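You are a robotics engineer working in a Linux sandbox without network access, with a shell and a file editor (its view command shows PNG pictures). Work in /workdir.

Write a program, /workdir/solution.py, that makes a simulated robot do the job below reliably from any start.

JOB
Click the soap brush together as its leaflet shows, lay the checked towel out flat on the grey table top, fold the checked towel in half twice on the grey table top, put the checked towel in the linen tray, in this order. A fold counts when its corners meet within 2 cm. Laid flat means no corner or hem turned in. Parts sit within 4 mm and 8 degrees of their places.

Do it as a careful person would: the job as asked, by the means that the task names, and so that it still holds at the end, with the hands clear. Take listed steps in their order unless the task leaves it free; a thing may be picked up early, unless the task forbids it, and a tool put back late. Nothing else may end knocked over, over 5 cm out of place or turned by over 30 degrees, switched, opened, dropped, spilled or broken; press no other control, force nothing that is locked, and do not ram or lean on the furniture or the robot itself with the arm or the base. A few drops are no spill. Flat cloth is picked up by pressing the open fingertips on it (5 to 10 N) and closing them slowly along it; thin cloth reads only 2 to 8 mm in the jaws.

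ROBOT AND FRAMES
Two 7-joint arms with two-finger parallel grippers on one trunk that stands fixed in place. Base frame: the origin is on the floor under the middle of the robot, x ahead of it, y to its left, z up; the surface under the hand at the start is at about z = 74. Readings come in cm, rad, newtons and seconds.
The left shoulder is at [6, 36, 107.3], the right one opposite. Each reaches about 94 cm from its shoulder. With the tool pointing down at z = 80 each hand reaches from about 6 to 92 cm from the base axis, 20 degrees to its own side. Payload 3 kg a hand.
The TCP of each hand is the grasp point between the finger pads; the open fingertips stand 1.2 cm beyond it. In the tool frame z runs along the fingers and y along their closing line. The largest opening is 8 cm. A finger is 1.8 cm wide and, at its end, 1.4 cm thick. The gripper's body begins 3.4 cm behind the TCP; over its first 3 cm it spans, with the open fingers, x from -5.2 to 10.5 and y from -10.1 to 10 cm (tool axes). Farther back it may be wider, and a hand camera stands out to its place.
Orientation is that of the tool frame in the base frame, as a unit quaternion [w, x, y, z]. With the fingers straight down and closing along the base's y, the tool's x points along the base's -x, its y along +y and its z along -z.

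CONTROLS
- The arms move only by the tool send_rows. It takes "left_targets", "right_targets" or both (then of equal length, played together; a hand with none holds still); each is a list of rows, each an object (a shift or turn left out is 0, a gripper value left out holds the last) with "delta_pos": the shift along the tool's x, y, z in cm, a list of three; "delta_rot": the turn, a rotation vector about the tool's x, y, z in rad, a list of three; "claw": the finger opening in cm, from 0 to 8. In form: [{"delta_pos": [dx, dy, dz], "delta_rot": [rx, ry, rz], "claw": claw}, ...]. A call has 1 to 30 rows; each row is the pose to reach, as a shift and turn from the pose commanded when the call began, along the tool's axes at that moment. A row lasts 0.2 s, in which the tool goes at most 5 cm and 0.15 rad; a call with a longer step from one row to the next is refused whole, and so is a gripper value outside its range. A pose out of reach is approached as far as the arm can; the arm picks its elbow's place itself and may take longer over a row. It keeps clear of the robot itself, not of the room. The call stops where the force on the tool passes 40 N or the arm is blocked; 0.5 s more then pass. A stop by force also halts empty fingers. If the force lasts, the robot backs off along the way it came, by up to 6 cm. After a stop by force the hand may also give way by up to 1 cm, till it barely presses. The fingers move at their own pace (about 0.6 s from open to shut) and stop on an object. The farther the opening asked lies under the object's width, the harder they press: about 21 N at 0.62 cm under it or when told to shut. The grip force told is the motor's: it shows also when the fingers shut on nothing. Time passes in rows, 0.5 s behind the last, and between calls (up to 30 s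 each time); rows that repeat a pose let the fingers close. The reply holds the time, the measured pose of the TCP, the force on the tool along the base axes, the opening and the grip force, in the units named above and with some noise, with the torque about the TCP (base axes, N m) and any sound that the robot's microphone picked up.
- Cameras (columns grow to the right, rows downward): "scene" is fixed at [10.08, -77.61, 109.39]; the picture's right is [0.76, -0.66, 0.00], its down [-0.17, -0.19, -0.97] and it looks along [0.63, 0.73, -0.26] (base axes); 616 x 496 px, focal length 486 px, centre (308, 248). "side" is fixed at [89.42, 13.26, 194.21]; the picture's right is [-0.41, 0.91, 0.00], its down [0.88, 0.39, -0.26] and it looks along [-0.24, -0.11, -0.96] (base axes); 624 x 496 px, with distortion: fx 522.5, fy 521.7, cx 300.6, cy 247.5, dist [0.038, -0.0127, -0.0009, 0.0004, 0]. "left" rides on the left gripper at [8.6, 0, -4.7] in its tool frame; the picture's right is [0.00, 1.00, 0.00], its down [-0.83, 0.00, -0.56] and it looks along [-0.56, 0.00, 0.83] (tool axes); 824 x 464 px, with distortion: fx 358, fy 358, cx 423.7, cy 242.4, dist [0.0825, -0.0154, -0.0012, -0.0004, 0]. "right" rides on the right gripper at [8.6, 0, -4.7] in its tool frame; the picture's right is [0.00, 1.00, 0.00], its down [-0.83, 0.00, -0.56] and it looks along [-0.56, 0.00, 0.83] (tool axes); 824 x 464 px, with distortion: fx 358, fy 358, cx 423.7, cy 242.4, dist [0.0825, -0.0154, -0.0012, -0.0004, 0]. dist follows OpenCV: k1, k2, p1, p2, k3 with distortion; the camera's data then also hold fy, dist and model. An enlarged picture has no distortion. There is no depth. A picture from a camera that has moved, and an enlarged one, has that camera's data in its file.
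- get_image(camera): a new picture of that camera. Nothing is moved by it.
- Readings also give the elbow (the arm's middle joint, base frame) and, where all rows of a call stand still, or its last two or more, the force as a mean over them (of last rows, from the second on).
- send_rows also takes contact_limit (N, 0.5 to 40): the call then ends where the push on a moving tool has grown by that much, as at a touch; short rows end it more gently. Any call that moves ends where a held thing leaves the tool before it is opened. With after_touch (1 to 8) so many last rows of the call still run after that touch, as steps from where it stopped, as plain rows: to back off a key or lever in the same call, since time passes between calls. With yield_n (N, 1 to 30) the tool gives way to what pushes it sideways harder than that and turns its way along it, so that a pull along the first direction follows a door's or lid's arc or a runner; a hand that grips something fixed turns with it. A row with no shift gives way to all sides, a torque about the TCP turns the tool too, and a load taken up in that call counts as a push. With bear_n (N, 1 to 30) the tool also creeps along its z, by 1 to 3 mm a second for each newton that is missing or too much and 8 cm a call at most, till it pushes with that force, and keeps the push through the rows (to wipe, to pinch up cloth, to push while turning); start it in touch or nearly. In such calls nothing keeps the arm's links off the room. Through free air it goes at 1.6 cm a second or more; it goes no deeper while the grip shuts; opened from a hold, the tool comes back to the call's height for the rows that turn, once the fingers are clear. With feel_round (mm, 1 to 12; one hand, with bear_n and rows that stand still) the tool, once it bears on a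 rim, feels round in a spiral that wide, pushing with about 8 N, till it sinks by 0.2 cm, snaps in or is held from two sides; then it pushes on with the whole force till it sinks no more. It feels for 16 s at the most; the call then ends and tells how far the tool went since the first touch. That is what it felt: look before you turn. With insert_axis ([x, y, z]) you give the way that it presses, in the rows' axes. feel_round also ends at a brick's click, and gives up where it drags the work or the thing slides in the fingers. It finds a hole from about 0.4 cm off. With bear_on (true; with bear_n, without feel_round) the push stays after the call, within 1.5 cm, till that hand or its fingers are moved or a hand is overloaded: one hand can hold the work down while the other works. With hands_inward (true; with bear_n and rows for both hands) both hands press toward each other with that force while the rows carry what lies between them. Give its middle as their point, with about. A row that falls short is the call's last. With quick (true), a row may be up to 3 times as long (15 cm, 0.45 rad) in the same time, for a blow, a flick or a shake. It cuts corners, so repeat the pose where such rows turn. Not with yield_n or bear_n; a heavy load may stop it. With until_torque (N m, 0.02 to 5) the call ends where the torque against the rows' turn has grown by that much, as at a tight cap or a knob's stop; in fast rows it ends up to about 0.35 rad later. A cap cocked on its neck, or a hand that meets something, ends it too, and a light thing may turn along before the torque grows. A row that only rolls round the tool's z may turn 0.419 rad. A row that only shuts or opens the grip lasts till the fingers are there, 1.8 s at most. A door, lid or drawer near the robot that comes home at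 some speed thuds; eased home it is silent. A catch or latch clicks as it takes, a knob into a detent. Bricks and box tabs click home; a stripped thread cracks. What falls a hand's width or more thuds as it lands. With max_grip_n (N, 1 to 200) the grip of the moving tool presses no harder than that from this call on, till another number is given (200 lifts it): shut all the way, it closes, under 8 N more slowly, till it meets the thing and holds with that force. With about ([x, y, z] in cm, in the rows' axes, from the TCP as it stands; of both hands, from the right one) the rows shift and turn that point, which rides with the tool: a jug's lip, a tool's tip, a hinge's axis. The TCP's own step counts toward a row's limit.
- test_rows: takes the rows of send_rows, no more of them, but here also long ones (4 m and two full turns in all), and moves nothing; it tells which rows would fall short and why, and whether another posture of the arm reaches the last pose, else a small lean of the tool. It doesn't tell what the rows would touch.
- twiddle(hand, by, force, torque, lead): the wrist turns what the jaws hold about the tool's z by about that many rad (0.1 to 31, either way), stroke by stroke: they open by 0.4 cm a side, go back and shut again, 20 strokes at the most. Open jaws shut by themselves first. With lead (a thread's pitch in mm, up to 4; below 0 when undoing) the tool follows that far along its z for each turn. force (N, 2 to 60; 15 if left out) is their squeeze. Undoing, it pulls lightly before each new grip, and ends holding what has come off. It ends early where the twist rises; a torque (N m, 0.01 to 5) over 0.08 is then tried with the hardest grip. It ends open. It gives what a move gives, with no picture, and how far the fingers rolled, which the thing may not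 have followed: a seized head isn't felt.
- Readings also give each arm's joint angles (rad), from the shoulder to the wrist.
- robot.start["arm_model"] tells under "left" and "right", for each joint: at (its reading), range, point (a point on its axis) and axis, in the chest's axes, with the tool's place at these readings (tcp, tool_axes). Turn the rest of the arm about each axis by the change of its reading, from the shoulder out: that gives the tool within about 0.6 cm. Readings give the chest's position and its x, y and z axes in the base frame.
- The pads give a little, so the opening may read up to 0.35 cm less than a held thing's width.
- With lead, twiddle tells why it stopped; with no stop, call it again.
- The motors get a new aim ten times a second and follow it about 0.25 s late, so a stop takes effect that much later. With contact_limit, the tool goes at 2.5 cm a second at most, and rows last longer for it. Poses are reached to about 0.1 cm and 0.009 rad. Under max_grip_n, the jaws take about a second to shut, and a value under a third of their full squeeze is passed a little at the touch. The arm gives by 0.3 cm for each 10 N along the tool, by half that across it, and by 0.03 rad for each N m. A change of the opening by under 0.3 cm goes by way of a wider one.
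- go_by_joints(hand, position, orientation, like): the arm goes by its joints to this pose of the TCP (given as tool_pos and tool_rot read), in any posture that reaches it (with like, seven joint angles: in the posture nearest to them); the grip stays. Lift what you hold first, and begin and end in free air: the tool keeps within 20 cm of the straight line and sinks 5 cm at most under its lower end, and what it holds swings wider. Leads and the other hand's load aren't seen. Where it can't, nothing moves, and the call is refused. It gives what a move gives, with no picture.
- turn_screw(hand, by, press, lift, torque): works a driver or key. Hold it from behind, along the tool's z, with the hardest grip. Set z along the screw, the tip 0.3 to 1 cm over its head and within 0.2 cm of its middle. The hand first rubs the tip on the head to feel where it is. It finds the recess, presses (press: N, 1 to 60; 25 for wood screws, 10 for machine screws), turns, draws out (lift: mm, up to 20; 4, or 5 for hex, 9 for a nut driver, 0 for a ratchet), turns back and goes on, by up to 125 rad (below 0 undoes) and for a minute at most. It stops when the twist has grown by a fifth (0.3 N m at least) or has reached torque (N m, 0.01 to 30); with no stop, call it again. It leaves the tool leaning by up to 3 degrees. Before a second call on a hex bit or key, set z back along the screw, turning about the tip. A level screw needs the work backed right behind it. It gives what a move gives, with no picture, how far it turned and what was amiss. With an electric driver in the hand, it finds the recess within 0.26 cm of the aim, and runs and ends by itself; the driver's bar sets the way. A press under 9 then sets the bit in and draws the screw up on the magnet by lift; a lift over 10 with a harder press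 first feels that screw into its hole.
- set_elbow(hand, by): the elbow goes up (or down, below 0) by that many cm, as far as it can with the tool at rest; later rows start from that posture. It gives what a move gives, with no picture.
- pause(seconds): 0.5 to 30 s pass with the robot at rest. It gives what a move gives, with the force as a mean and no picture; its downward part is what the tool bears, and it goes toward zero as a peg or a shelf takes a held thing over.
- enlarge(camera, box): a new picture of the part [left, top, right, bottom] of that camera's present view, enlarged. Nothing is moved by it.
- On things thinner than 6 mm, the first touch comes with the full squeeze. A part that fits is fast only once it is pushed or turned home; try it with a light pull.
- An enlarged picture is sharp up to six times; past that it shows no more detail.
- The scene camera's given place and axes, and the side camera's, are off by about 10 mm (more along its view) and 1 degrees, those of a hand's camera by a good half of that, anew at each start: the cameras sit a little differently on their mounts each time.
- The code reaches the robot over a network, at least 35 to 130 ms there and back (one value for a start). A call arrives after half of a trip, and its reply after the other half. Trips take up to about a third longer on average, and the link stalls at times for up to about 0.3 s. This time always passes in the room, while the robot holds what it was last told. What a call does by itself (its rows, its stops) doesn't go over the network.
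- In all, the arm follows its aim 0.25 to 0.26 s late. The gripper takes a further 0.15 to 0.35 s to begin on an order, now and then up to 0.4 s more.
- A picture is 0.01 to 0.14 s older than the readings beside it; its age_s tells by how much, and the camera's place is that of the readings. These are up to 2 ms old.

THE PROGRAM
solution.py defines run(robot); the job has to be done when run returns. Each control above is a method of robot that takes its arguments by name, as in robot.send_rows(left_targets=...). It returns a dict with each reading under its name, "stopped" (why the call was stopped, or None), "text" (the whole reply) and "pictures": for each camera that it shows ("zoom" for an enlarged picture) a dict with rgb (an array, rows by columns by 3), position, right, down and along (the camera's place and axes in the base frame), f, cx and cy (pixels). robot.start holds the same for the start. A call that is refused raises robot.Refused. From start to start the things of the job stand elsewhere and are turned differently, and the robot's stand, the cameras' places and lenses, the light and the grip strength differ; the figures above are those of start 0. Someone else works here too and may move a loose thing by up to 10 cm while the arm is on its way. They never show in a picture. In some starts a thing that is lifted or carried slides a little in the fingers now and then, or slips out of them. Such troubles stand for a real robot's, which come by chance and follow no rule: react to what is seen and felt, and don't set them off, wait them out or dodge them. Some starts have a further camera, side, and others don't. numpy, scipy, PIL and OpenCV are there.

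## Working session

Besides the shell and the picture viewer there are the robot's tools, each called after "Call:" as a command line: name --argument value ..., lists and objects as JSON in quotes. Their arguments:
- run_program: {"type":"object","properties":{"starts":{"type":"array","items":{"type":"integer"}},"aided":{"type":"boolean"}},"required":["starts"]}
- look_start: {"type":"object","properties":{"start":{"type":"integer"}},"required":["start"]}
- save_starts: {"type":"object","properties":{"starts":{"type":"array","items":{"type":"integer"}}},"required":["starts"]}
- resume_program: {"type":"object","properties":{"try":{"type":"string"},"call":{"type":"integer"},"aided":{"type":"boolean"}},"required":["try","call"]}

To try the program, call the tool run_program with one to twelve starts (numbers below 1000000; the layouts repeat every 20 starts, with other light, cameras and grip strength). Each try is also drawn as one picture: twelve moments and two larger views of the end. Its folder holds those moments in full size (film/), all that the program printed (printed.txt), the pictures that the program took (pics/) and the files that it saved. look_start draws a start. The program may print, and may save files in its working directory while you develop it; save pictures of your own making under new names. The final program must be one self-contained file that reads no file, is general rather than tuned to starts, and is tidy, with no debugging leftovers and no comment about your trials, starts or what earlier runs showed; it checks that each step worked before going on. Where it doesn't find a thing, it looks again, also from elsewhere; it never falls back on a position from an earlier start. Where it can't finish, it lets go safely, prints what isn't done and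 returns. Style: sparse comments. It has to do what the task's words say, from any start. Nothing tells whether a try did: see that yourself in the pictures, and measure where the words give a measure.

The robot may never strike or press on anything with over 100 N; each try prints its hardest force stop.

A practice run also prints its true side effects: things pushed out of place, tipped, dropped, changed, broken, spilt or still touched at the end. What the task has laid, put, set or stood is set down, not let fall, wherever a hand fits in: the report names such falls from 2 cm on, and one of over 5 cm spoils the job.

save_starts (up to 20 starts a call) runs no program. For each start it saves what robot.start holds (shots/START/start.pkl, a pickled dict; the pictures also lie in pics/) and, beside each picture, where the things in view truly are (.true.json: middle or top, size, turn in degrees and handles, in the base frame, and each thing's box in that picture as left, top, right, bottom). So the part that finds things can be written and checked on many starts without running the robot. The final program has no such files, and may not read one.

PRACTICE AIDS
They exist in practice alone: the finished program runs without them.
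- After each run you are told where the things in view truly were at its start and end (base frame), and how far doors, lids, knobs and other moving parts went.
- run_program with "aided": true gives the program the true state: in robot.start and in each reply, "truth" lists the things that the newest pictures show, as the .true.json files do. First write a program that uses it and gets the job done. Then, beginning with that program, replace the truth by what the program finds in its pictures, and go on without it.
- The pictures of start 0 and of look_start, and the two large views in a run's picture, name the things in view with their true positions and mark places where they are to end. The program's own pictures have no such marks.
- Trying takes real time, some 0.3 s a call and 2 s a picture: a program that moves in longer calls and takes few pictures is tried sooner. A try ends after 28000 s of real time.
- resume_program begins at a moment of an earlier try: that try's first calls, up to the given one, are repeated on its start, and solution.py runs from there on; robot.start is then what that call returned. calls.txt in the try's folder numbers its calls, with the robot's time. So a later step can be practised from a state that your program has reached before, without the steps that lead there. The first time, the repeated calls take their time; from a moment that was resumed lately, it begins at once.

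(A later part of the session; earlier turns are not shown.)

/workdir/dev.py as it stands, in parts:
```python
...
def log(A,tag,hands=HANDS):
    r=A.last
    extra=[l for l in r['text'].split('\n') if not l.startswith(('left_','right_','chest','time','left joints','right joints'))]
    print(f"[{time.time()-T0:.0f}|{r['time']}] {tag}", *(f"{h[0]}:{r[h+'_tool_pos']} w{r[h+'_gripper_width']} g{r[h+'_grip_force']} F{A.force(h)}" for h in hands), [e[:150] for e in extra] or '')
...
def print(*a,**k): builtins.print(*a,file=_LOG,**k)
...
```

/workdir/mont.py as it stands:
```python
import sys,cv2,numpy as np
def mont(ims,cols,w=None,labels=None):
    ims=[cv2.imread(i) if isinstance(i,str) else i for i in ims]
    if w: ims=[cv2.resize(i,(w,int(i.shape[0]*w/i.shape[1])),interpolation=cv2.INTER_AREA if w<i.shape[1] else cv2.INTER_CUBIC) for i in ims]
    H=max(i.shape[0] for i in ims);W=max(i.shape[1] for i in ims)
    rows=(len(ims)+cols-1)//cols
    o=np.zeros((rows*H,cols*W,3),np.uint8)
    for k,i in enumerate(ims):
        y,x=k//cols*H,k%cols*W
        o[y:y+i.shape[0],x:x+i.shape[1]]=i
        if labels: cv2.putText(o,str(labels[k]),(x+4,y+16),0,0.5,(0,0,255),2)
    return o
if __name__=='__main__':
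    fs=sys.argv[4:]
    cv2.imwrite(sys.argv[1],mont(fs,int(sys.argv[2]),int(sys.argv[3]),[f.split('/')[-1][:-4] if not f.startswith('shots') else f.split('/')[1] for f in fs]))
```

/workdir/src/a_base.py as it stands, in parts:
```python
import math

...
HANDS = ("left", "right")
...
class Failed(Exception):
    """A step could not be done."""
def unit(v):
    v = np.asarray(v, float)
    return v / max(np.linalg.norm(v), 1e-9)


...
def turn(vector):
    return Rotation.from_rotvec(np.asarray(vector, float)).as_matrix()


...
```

View /workdir/v/a.jpg

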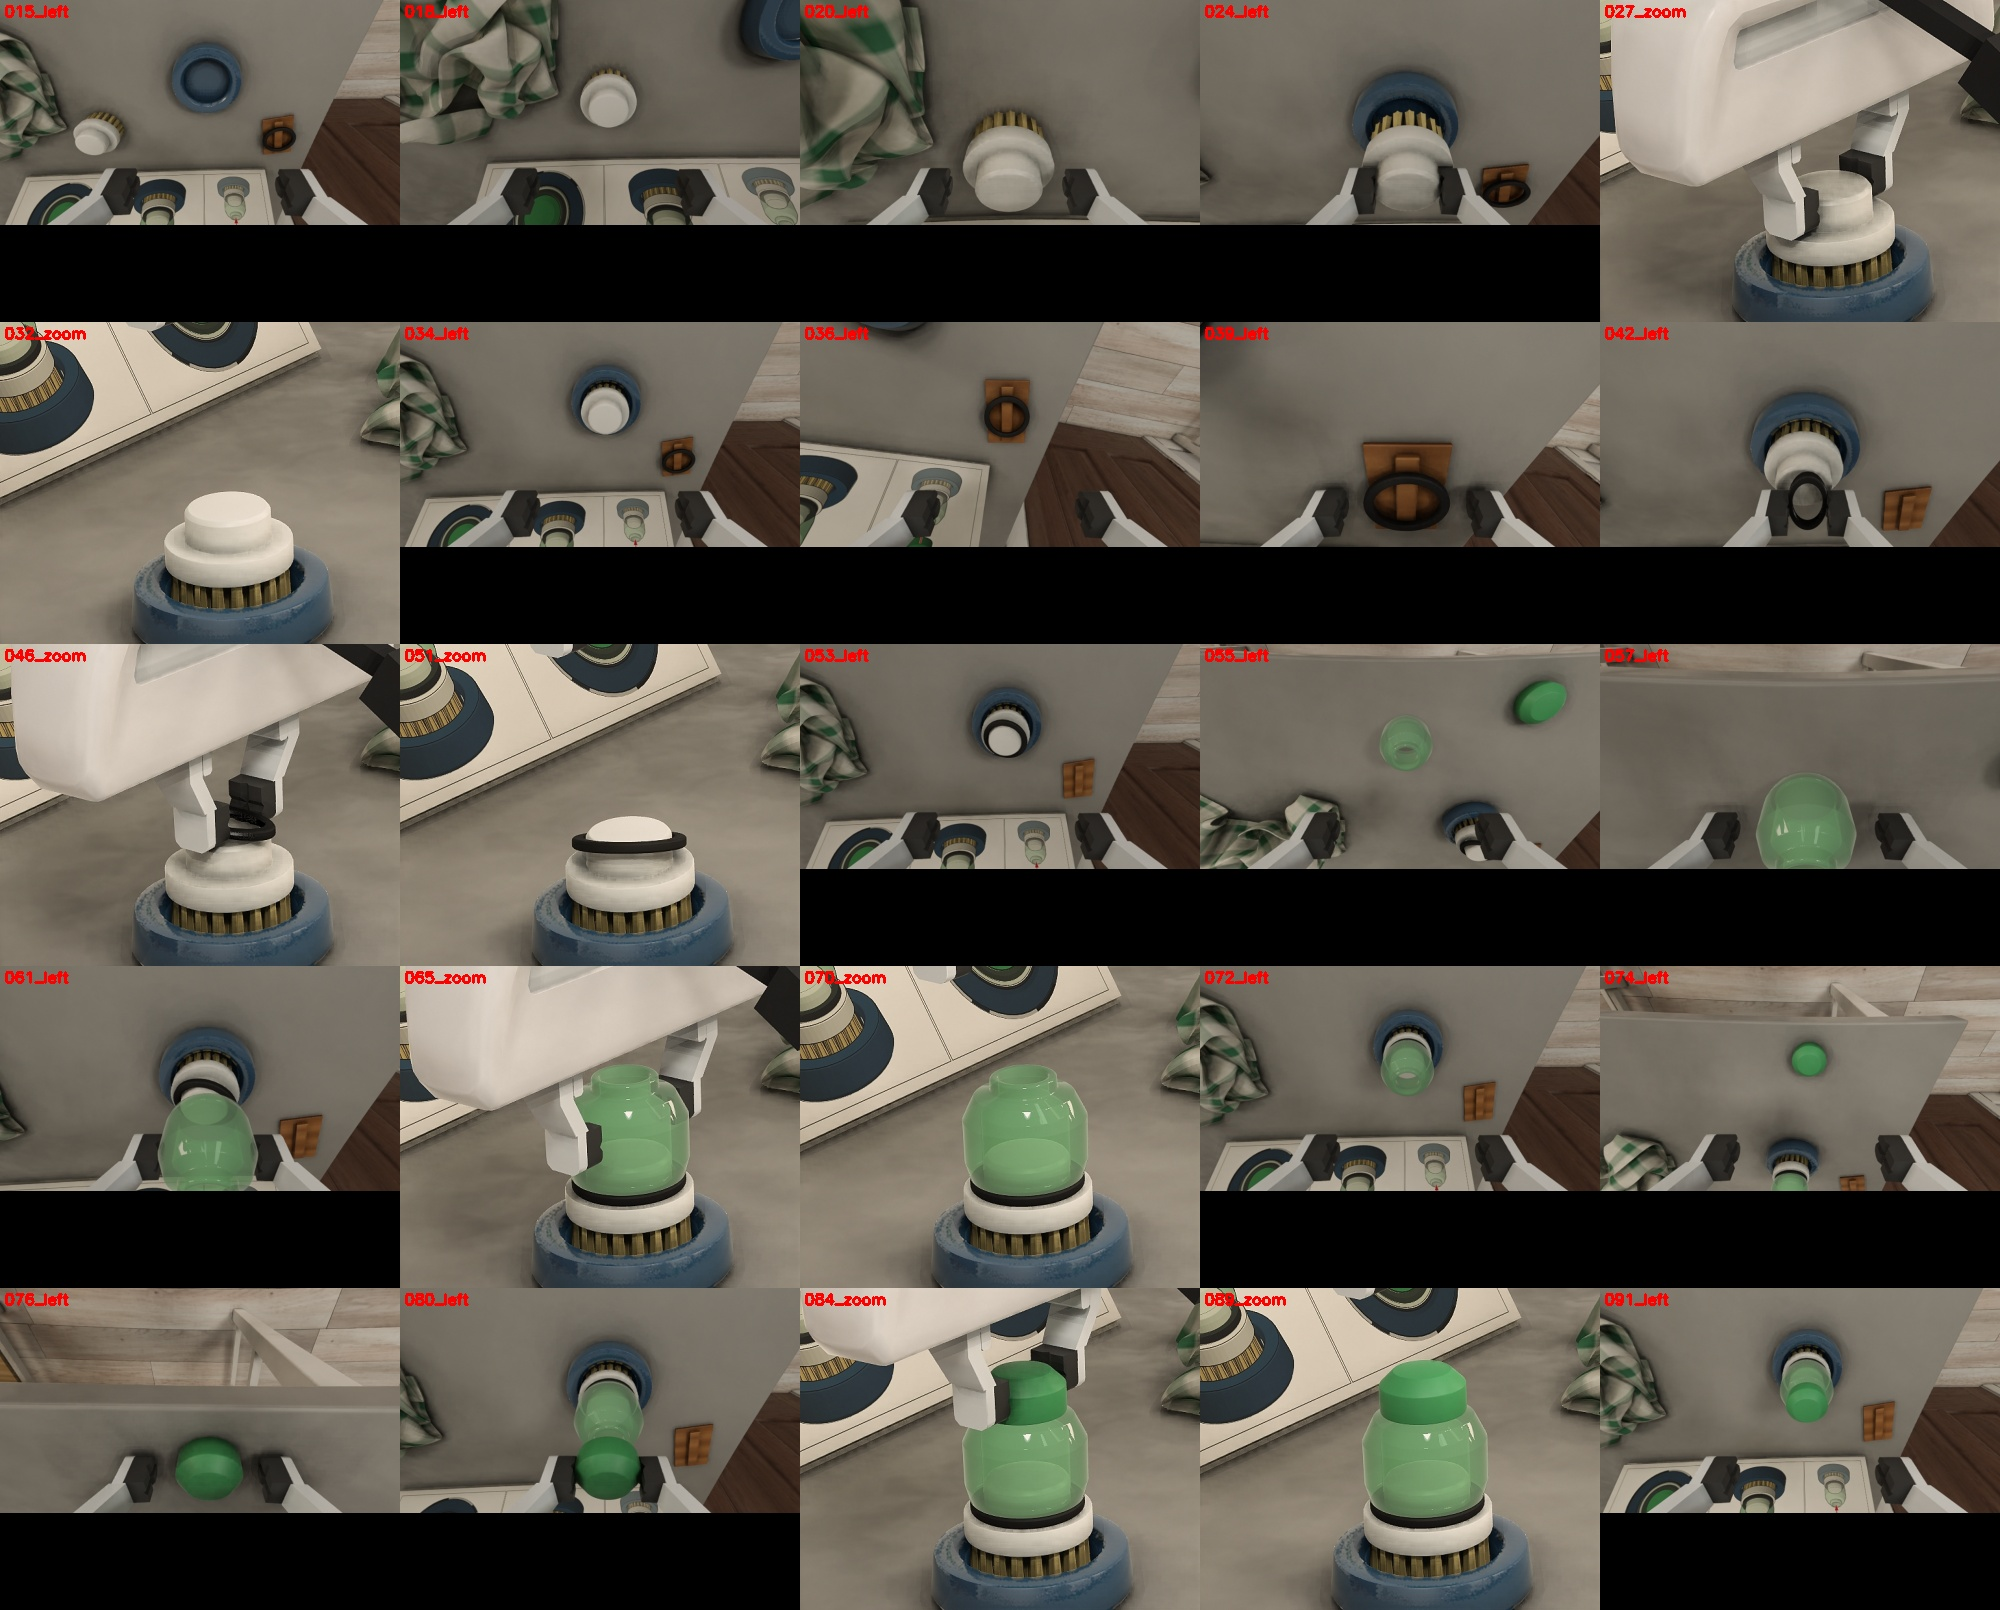

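```bash
cd /workdir; python3 - <<'E'
s=open('mont.py').read()
s=s.replace("    if w: ims=[cv2.resize(i,(w,int(i.shape[0]*w/i.shape[1])),interpolation=cv2.INTER_AREA if w<i.shape[1] else cv2.INTER_CUBIC) for i in ims]",
"""    if w:
        h=w*np.median([i.shape[0]/i.shape[1] for i in ims])
        ks=[min(w/i.shape[1],h/i.shape[0]) for i in ims]
        ims=[cv2.resize(i,None,fx=k,fy=k,interpolation=cv2.INTER_AREA if k<1 else cv2.INTER_CUBIC) for i,k in zip(ims,ks)]""")
open('mont.py','w').write(s)
E
R=runs/006_start7; python3 mont.py v/a.jpg 3 500 $(ls $R/pics/*.png | grep -v /000_ | sed -n '15,18p;27,30p'); sed -n '28,36p' $R/calls.txt
```

```text
28 27.8 s enlarge
29 28.9 s send_rows
30 28.9 s get_image
31 31.1 s send_rows
32 31.2 s get_image
33 32.8 s send_rows
34 32.9 s get_image
35 34.5 s send_rows
36 37.1 s send_rows
```

View /workdir/v/a.jpg

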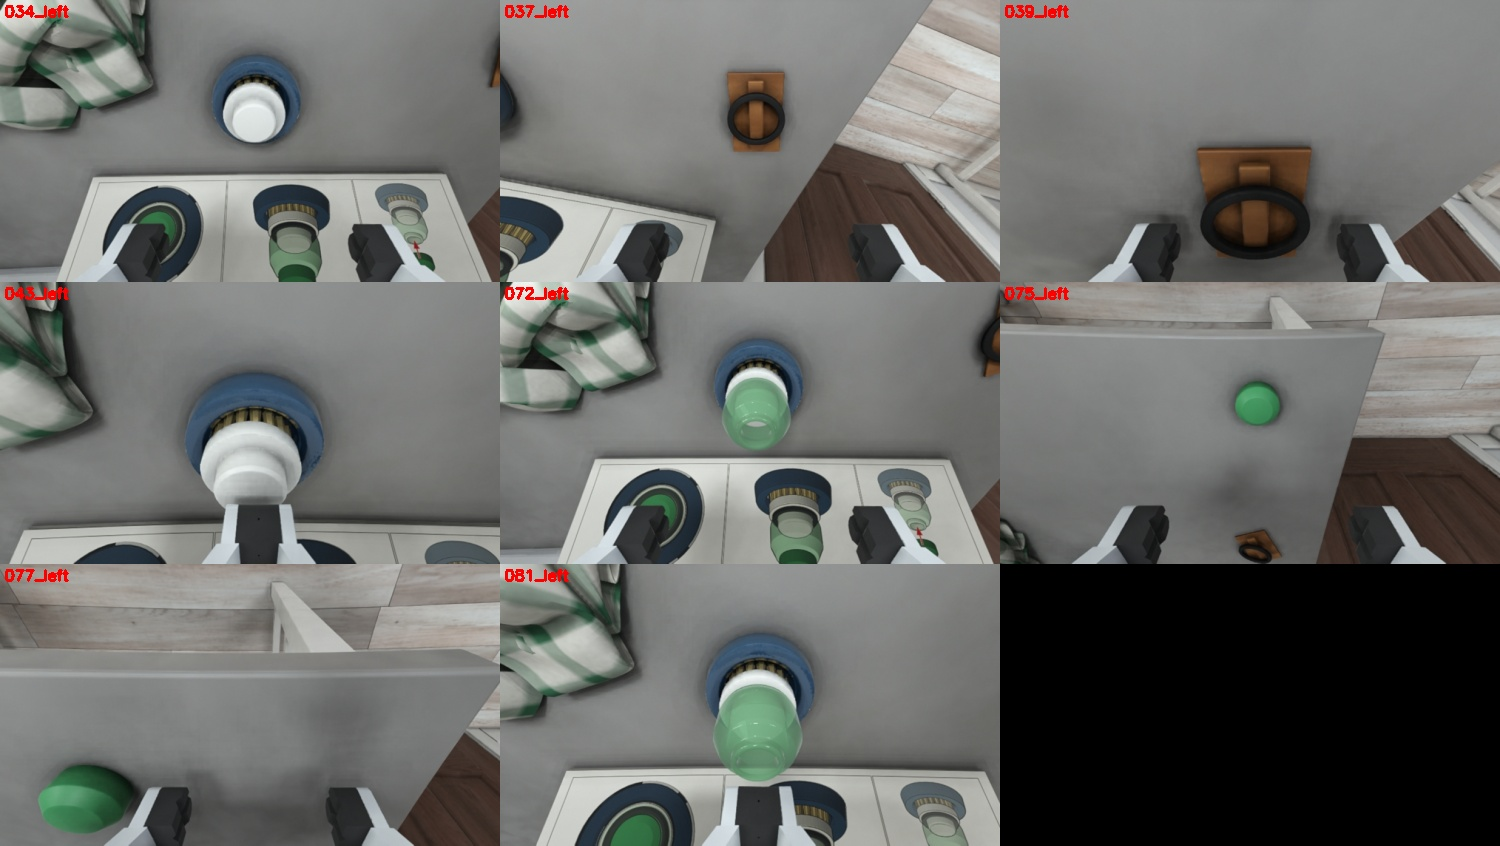

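```bash
cd /workdir; cat runs/006_start10/pics/005_left.json; echo; cat > src/b_cam.py <<'E'


class View:
    """A picture with the place of its camera; mount corrects that place (shift and turn, camera axes)."""

    def __init__(self, picture, mount=None):
        self.rgb = np.asarray(picture["rgb"], np.uint8)
        self.lens = np.array([[picture["f"], 0, picture["cx"] - 0.5],
                              [0, picture.get("fy", picture["f"]), picture["cy"] - 0.5], [0, 0, 1]], float)
        self.warp = np.array(picture.get("dist", np.zeros(5)), float)
        self.told = (np.array(picture["position"], float),
                     np.array([picture["right"], picture["down"], picture["along"]], float).T)
        self.remount(np.zeros(6) if mount is None else mount)

    def remount(self, mount):
        self.eye = self.told[0] + self.told[1] @ mount[:3]
        self.axes = self.told[1] @ turn(mount[3:])

    def pixels(self, points):
        q = (np.asarray(points, float) - self.eye) @ self.axes
        x, y = (np.clip(q[..., i] / np.maximum(q[..., 2], 1e-3), -1.5, 1.5) for i in (0, 1))
        k1, k2, p1, p2, k3 = self.warp
        rr = x * x + y * y
        gain = 1 + rr * (k1 + rr * (k2 + rr * k3))
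        u = x * gain + 2 * p1 * x * y + p2 * (rr + 2 * x * x)
        v = y * gain + p1 * (rr + 2 * y * y) + 2 * p2 * x * y
        return np.stack([self.lens[0, 0] * u + self.lens[0, 2], self.lens[1, 1] * v + self.lens[1, 2]], -1)

    def own_rays(self, pixels):
        flat = cv2.undistortPointsIter(np.asarray(pixels, float).reshape(-1, 1, 2), self.lens, self.warp, None, None,
                                       (cv2.TERM_CRITERIA_COUNT, 20, 0)).reshape(-1, 2)
        rays = np.column_stack([flat, np.ones(len(flat))])
        return rays / np.linalg.norm(rays, axis=1, keepdims=True)

    def rays(self, pixels):
        return self.own_rays(pixels) @ self.axes.T

    def slide(self, point, z):
        """The point at height z on the line of sight through the given one."""
        ray = np.asarray(point, float) - self.eye
        return self.eye + ray * ((z - self.eye[2]) / ray[..., 2:])


def meet(eyes, rays):
    """The points nearest to bundles of lines; both arrays are (points, lines, 3)."""
    across = np.eye(3) - rays[..., :, None] * rays[..., None, :]
    return np.linalg.solve(across.sum(1) + 1e-9 * np.eye(3), (across @ eyes[..., None]).sum(1))[..., 0]


def match_features(views):
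    """Pairs of sight lines to the same spots: (view, view, own ray, own ray) as arrays."""
    sift = cv2.SIFT_create(900, contrastThreshold=0.025)
    found = []
    for view in views:
        keys, codes = sift.detectAndCompute(cv2.cvtColor(view.rgb, cv2.COLOR_RGB2GRAY), None)
        found.append((view.own_rays(np.array([k.pt for k in keys]) - 0.25), codes) if len(keys) > 9 else None)
    pairs = []
    for i, j in itertools.combinations([k for k, f in enumerate(found) if f], 2):
        base = unit(views[j].eye - views[i].eye)
        normals = np.cross(base, found[i][0] @ views[i].axes.T)
        normals /= np.linalg.norm(normals, axis=1, keepdims=True)
        near = (np.abs(normals @ (found[j][0] @ views[j].axes.T).T) < 0.06).astype(np.uint8)
        for two in cv2.BFMatcher().knnMatch(found[i][1], found[j][1], 2, near):
            if len(two) == 2 and two[0].distance < 0.7 * two[1].distance:
                pairs.append((i, j, found[i][0][two[0].queryIdx], found[j][0][two[0].trainIdx]))
    return [np.array(column) for column in zip(*pairs)]


def fit_mounts(views, owners):
    """Finds how the hand cameras sit, so that sight lines meet. Returns the mounts and the points seen."""
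    pairs = match_features(views)
    if not pairs or len(pairs[0]) < 60:
        raise Failed("the hand cameras see too little to be aligned")
    index = np.column_stack(pairs[:2])
    own = np.stack(pairs[2:], 1)

    def lines(x):
        for view, hand in zip(views, owners):
            view.remount(x[:6] if hand == "left" else x[6:])
        axes = np.array([v.axes for v in views])[index]
        return np.array([v.eye for v in views])[index], (axes @ own[..., None])[..., 0]

    def gaps(x):
        eyes, rays = lines(x)
        base = eyes[:, 1] - eyes[:, 0]
        n0, n1 = np.cross(base, rays[:, 0]), np.cross(base, rays[:, 1])
        return 358 * (n0 * rays[:, 1]).sum(1) / np.sqrt((n0 ** 2).sum(1) + (n1 ** 2).sum(1))

    prior = 0.3 / np.tile([0.5, 0.5, 0.5, 0.01, 0.01, 0.01], 2)
    x = np.zeros(12)
    for scale in (3.0, 1.0, 0.4):
        x = optimize.least_squares(lambda v: np.concatenate([gaps(v), prior * v]), x, loss="cauchy", f_scale=scale,
                                   x_scale=1 / prior, max_nfev=15).x
    eyes, rays = lines(x)
    sound = (np.abs(gaps(x)) < 0.7) & ((rays[:, 0] * rays[:, 1]).sum(1) < 0.99)
    return {"left": x[:6], "right": x[6:]}, meet(eyes[sound], rays[sound])
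E
sed -i 's/^import math/import itertools\nimport math/' src/a_base.py
cat >> dev.py <<'E'
def loadpic(f):
    d=json.load(open(f[:-4]+'.json')); d['rgb']=cv2.imread(f)[:,:,::-1].copy(); return d
E
cat > t1.py <<'E'
exec(open('/workdir/dev.py').read())
for R in sorted(glob.glob('runs/006*')):
    fs=[f for f in sorted(glob.glob(R+'/pics/*.png')) if 'left' in f or 'right' in f]
    for sel in (fs[2:10],fs[:10],fs[:12]+fs[14:16]):
        t=time.time()
        V=[View(loadpic(f)) for f in sel]; own=['left' if 'left' in f else 'right' for f in sel]
        m,P=fit_mounts(V,own)
        print(R,len(P),*(f"{m[h][:3]} {np.degrees(m[h][3:])}" for h in HANDS),round(time.time()-t,1))
E
python3 t1.py
```

```text
{"position": [49.36, 24.1, 119.18], "right": [0.6425, 0.7663, -0.002], "down": [0.6919, -0.579, 0.4313], "along": [0.3294, -0.2785, -0.9022], "f": 358.0, "cx": 423.7, "cy": 242.4, "fy": 358.0, "dist": [0.0825, -0.0154, -0.0012, -0.0004, 0], "model": "radial", "age_s": 0.107}
runs/006_start10 1132 [-0.11  0.59 -1.04] [-0.24 -0.03 -0.15] [-0.06 -0.05 -0.65] [ 0.5  -0.67  0.53] 1.1
runs/006_start10 1676 [-0.09  0.48 -0.66] [-0.2  -0.11 -0.12] [ 0.14 -0.07 -0.53] [ 0.53 -0.85  0.3 ] 1.5
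runs/006_start10 2314 [-0.09  0.54 -0.65] [-0.1  -0.11 -0.14] [ 0.11 -0.09 -0.57] [ 0.47 -0.74  0.23] 1.9
runs/006_start3 1164 [ 0.35 -0.14  1.63] [-0.19 -0.32  0.03] [-0.36 -0.78  0.04] [ 0.1  -0.07  0.34] 1.0
runs/006_start3 1726 [ 0.36 -0.12  1.58] [-0.21 -0.33  0.04] [-0.3  -1.01  0.01] [-0.14 -0.08  0.38] 1.1
runs/006_start3 2063 [ 0.4  -0.14  1.6 ] [-0.21 -0.35  0.01] [-0.28 -1.02 -0.  ] [-0.15 -0.09  0.35] 1.5
runs/006_start4 1183 [0.4  0.3  1.34] [-0.32  0.07  0.3 ] [-0.1  -0.33  0.09] [ 0.02 -0.03 -0.28] 1.1
runs/006_start4 1926 [0.38 0.27 1.39] [-0.35  0.07  0.33] [-0.07 -0.38  0.14] [-0.   -0.06 -0.27] 1.4
runs/006_start4 2250 [0.34 0.26 1.39] [-0.36  0.1   0.34] [-0.08 -0.39  0.16] [-0.01 -0.05 -0.26] 1.8
runs/006_start7 1154 [-0.01 -0.    0.08] [-0.47 -0.17 -0.24] [-0.05  0.1   0.42] [ 0.75 -0.03  0.14] 1.1
runs/006_start7 1583 [-0.04  0.05  0.03] [-0.44 -0.17 -0.13] [0.01 0.12 0.44] [ 0.79 -0.13  0.25] 1.7
runs/006_start7 2031 [-0.03  0.04  0.1 ] [-0.42 -0.17 -0.13] [0.01 0.11 0.45] [ 0.79 -0.12  0.24] 1.7
```

```bash
cd /workdir; cat > t1.py <<'E'
exec(open('/workdir/dev.py').read())
from mont import mont
out=[]
for R in sorted(glob.glob('runs/006*')):
    fs=[f for f in sorted(glob.glob(R+'/pics/*.png')) if 'left' in f or 'right' in f]
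    sel=fs[:12]+fs[14:16]
    V=[View(loadpic(f)) for f in sel]; own=['left' if 'left' in f else 'right' for f in sel]
    m,P=fit_mounts(V,own)
    st=pickle.load(open(f"shots/{R.split('start')[1]}/start.pkl",'rb'))
    for v,h in zip(V[:2],own):
        p=np.array(st[h+'_tool_pos'])
        print(DOWN.T@(v.told[0]-p))
        Y,Z=np.meshgrid(np.arange(-7,7,0.02),np.arange(2,-2,-0.02))
        W=np.stack([0*Y+0.9,Y,Z],-1)@DOWN.T+p
        im=cv2.remap(v.rgb[:,:,::-1],v.pixels(W).astype(np.float32),None,cv2.INTER_LINEAR)
        for y in (-5,-4,4,5): im[:,int((y+7)/0.02)]=(0,0,255)
        for z in (1.2,-0.6): im[int((2-z)/0.02)]=(0,0,255)
        out.append(im)
cv2.imwrite('v/a.jpg',mont(out,2))
E
python3 t1.py
```

```text
[ 8.53  0.06 -4.7 ]
[ 8.61 -0.04 -4.67]
[ 8.65  0.08 -4.71]
[ 8.58 -0.07 -4.69]
[ 8.59 -0.11 -4.66]
[ 8.57  0.02 -4.69]
[ 8.66  0.01 -4.69]
[ 8.53 -0.03 -4.7 ]
```

View /workdir/v/a.jpg

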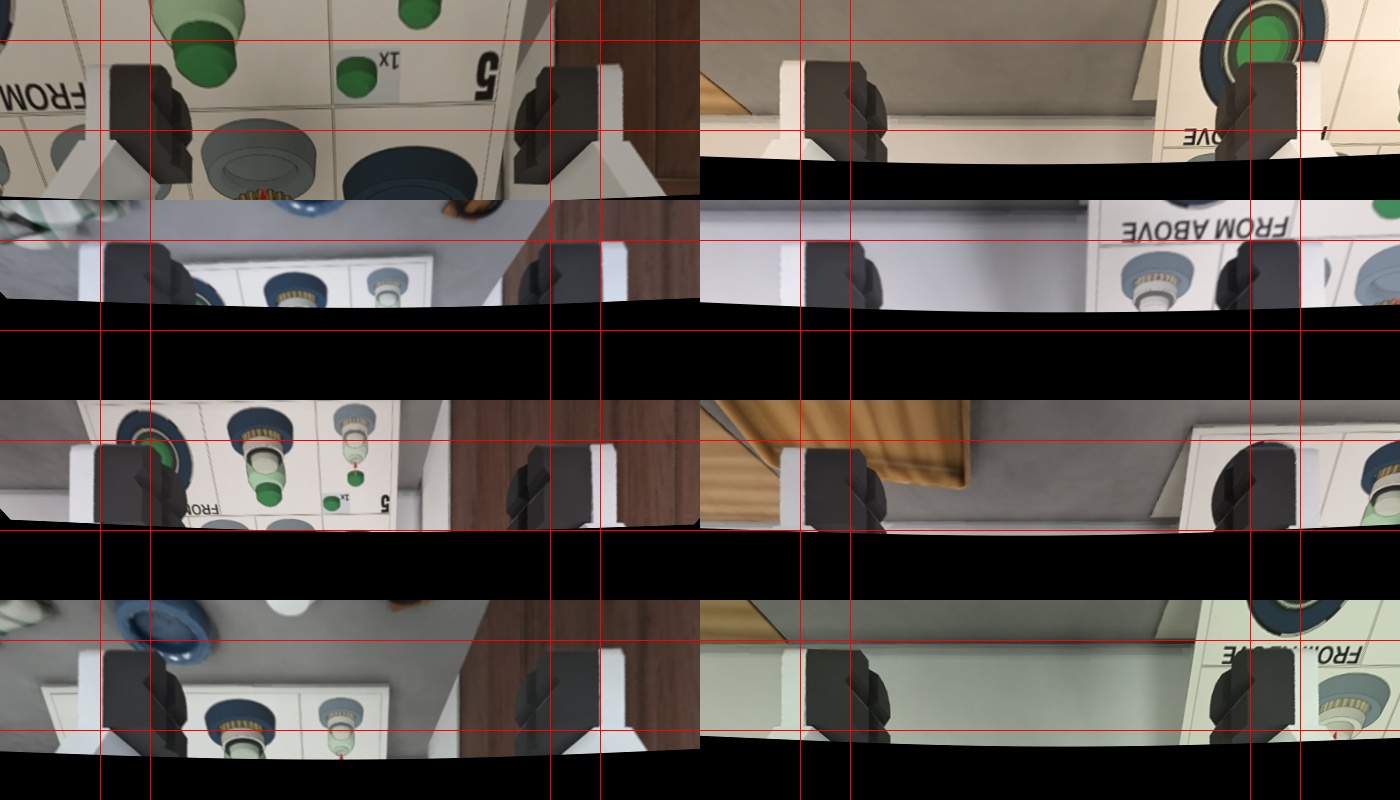

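```bash
cd /workdir; cat > t1.py <<'E'
exec(open('/workdir/dev.py').read())
import re
_ls=optimize.least_squares
def ls(*a,**k):
    global LAST; LAST=_ls(*a,**k); return LAST
optimize.least_squares=ls
for R in sorted(glob.glob('runs/006*')):
    fs=[f for f in sorted(glob.glob(R+'/pics/*.png')) if 'left' in f or 'right' in f]
    sel=fs[:10]
    st=pickle.load(open(f"shots/{R.split('start')[1]}/start.pkl",'rb'))
    tp=[st['left_tool_pos'],st['right_tool_pos']]
    for l in open(R+'/log.txt').readlines()[:4]: tp+=[eval(a) for a in re.findall(r'[lr]:(\[.*?\])',l)]
    for mode in (0,1):
        V=[View(loadpic(f)) for f in sel]; own=['left' if 'left' in f else 'right' for f in sel]
        if mode:
            if R.endswith('10'): print(np.array([v.told[1].T@(v.told[0]-p) for v,p in zip(V,tp)]).reshape(5,6))
            for v,p in zip(V,tp): v.told=(p+v.told[1]@[0,-4.458,-8.727],v.told[1])
        m,P=fit_mounts(V,own)
        print(R,len(P),*(f"{m[h][:3]} {np.degrees(m[h][3:])}" for h in HANDS),round(np.median(np.abs(LAST.fun)),3))
E
python3 t1.py
```

```text
runs/006_start10 1676 [-0.09  0.48 -0.66] [-0.2  -0.11 -0.12] [ 0.14 -0.07 -0.53] [ 0.53 -0.85  0.3 ] 0.473
[[ 0.07 -4.42 -8.68 -0.03 -4.5  -8.7 ]
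 [ 0.1  -4.46 -8.73 -0.03 -4.49 -8.73]
 [ 0.12 -4.49 -8.71  0.   -4.47 -8.7 ]
 [ 0.07 -4.37 -8.67 -0.05 -4.48 -8.72]
 [ 0.09 -4.38 -8.61  0.01 -4.46 -8.69]]
runs/006_start10 1691 [-0.15  0.46 -0.57] [-0.17 -0.02 -0.24] [ 0.06 -0.22 -0.35] [ 0.38 -0.72  0.24] 0.42
runs/006_start3 1726 [ 0.36 -0.12  1.58] [-0.21 -0.33  0.04] [-0.3  -1.01  0.01] [-0.14 -0.08  0.38] 0.296
runs/006_start3 1731 [ 0.46 -0.05  1.52] [-0.2  -0.4   0.03] [-0.4  -0.78 -0.09] [-0.   -0.08  0.39] 0.276
runs/006_start4 1926 [0.38 0.27 1.39] [-0.35  0.07  0.33] [-0.07 -0.38  0.14] [-0.   -0.06 -0.27] 0.297
runs/006_start4 1923 [0.37 0.32 1.24] [-0.4   0.08  0.32] [-0.   -0.28 -0.11] [-0.05 -0.14 -0.32] 0.31
runs/006_start7 1583 [-0.04  0.05  0.03] [-0.44 -0.17 -0.13] [0.01 0.12 0.44] [ 0.79 -0.13  0.25] 0.336
runs/006_start7 1570 [-0.07  0.04  0.11] [-0.45 -0.18 -0.05] [-0.06  0.14  0.39] [ 0.77 -0.1   0.26] 0.321
```

```bash
cd /workdir; cat >> src/b_cam.py <<'E'


class Plan:
    """A picture redrawn on a level plane as seen from above, x upward and y to the left."""

    def __init__(self, view, middle, half, z, cell=0.1):
        self.view, self.z, self.cell = view, z, cell
        self.origin = np.asarray(middle, float)[:2] + half
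        rows, cols = np.mgrid[:int(2 * half[0] / cell), :int(2 * half[1] / cell)]
        self.xy = np.stack([self.origin[0] - cell * rows, self.origin[1] - cell * cols], -1)
        uv = view.pixels(np.dstack([self.xy, np.full(rows.shape, z)])).astype(np.float32)
        self.rgb = cv2.remap(view.rgb, uv, None, cv2.INTER_LINEAR, borderMode=cv2.BORDER_REPLICATE)
        self.seen = cv2.remap(view.clear.astype(np.uint8), uv, None, cv2.INTER_NEAREST) > 0

    def place(self, pixels):
        return self.origin - self.cell * np.asarray(pixels, float)[..., ::-1]

    def pixel(self, places):
        return ((self.origin - np.asarray(places, float)[..., :2]) / self.cell)[..., ::-1]

    def sample(self, layer, places):
        p = self.pixel(places)
        return ndimage.map_coordinates(np.asarray(layer, np.float32), [p[..., 1], p[..., 0]], order=1)
E
sed -i 's/^        self.remount(np.zeros(6) if mount is None else mount)/        self.clear = np.ones(self.rgb.shape[:2], bool)\n&/' src/b_cam.py
cat > t1.py <<'E'
exec(open('/workdir/dev.py').read())
from mont import mont
out=[]
for R,c in zip(sorted(glob.glob('runs/006*')),[(56,-8),(66,1.5),(64,-11),(67,-1)]):
    fs=[f for f in sorted(glob.glob(R+'/pics/*.png')) if 'left' in f or 'right' in f]
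    for f in fs[2:4]:
        P=Plan(View(loadpic(f)),c,(18,20),74,0.13)
        L=np.log(cv2.GaussianBlur(P.rgb.astype(np.float32),(0,0),0.8)+2)
        L-=np.median(L.reshape(-1,3),0)
        lum=L.mean(2); g=L[...,1]-(L[...,0]+L[...,2])/2; w=L[...,0]-L[...,2]
        out+=[cv2.applyColorMap(np.clip(128+a*k,0,255).astype(np.uint8),cv2.COLORMAP_JET) for a,k in ((lum,256),(g,1280),(w,640))]
cv2.imwrite('v/a.jpg',mont(out,6))
E
python3 t1.py
```

```text
(no output)
```

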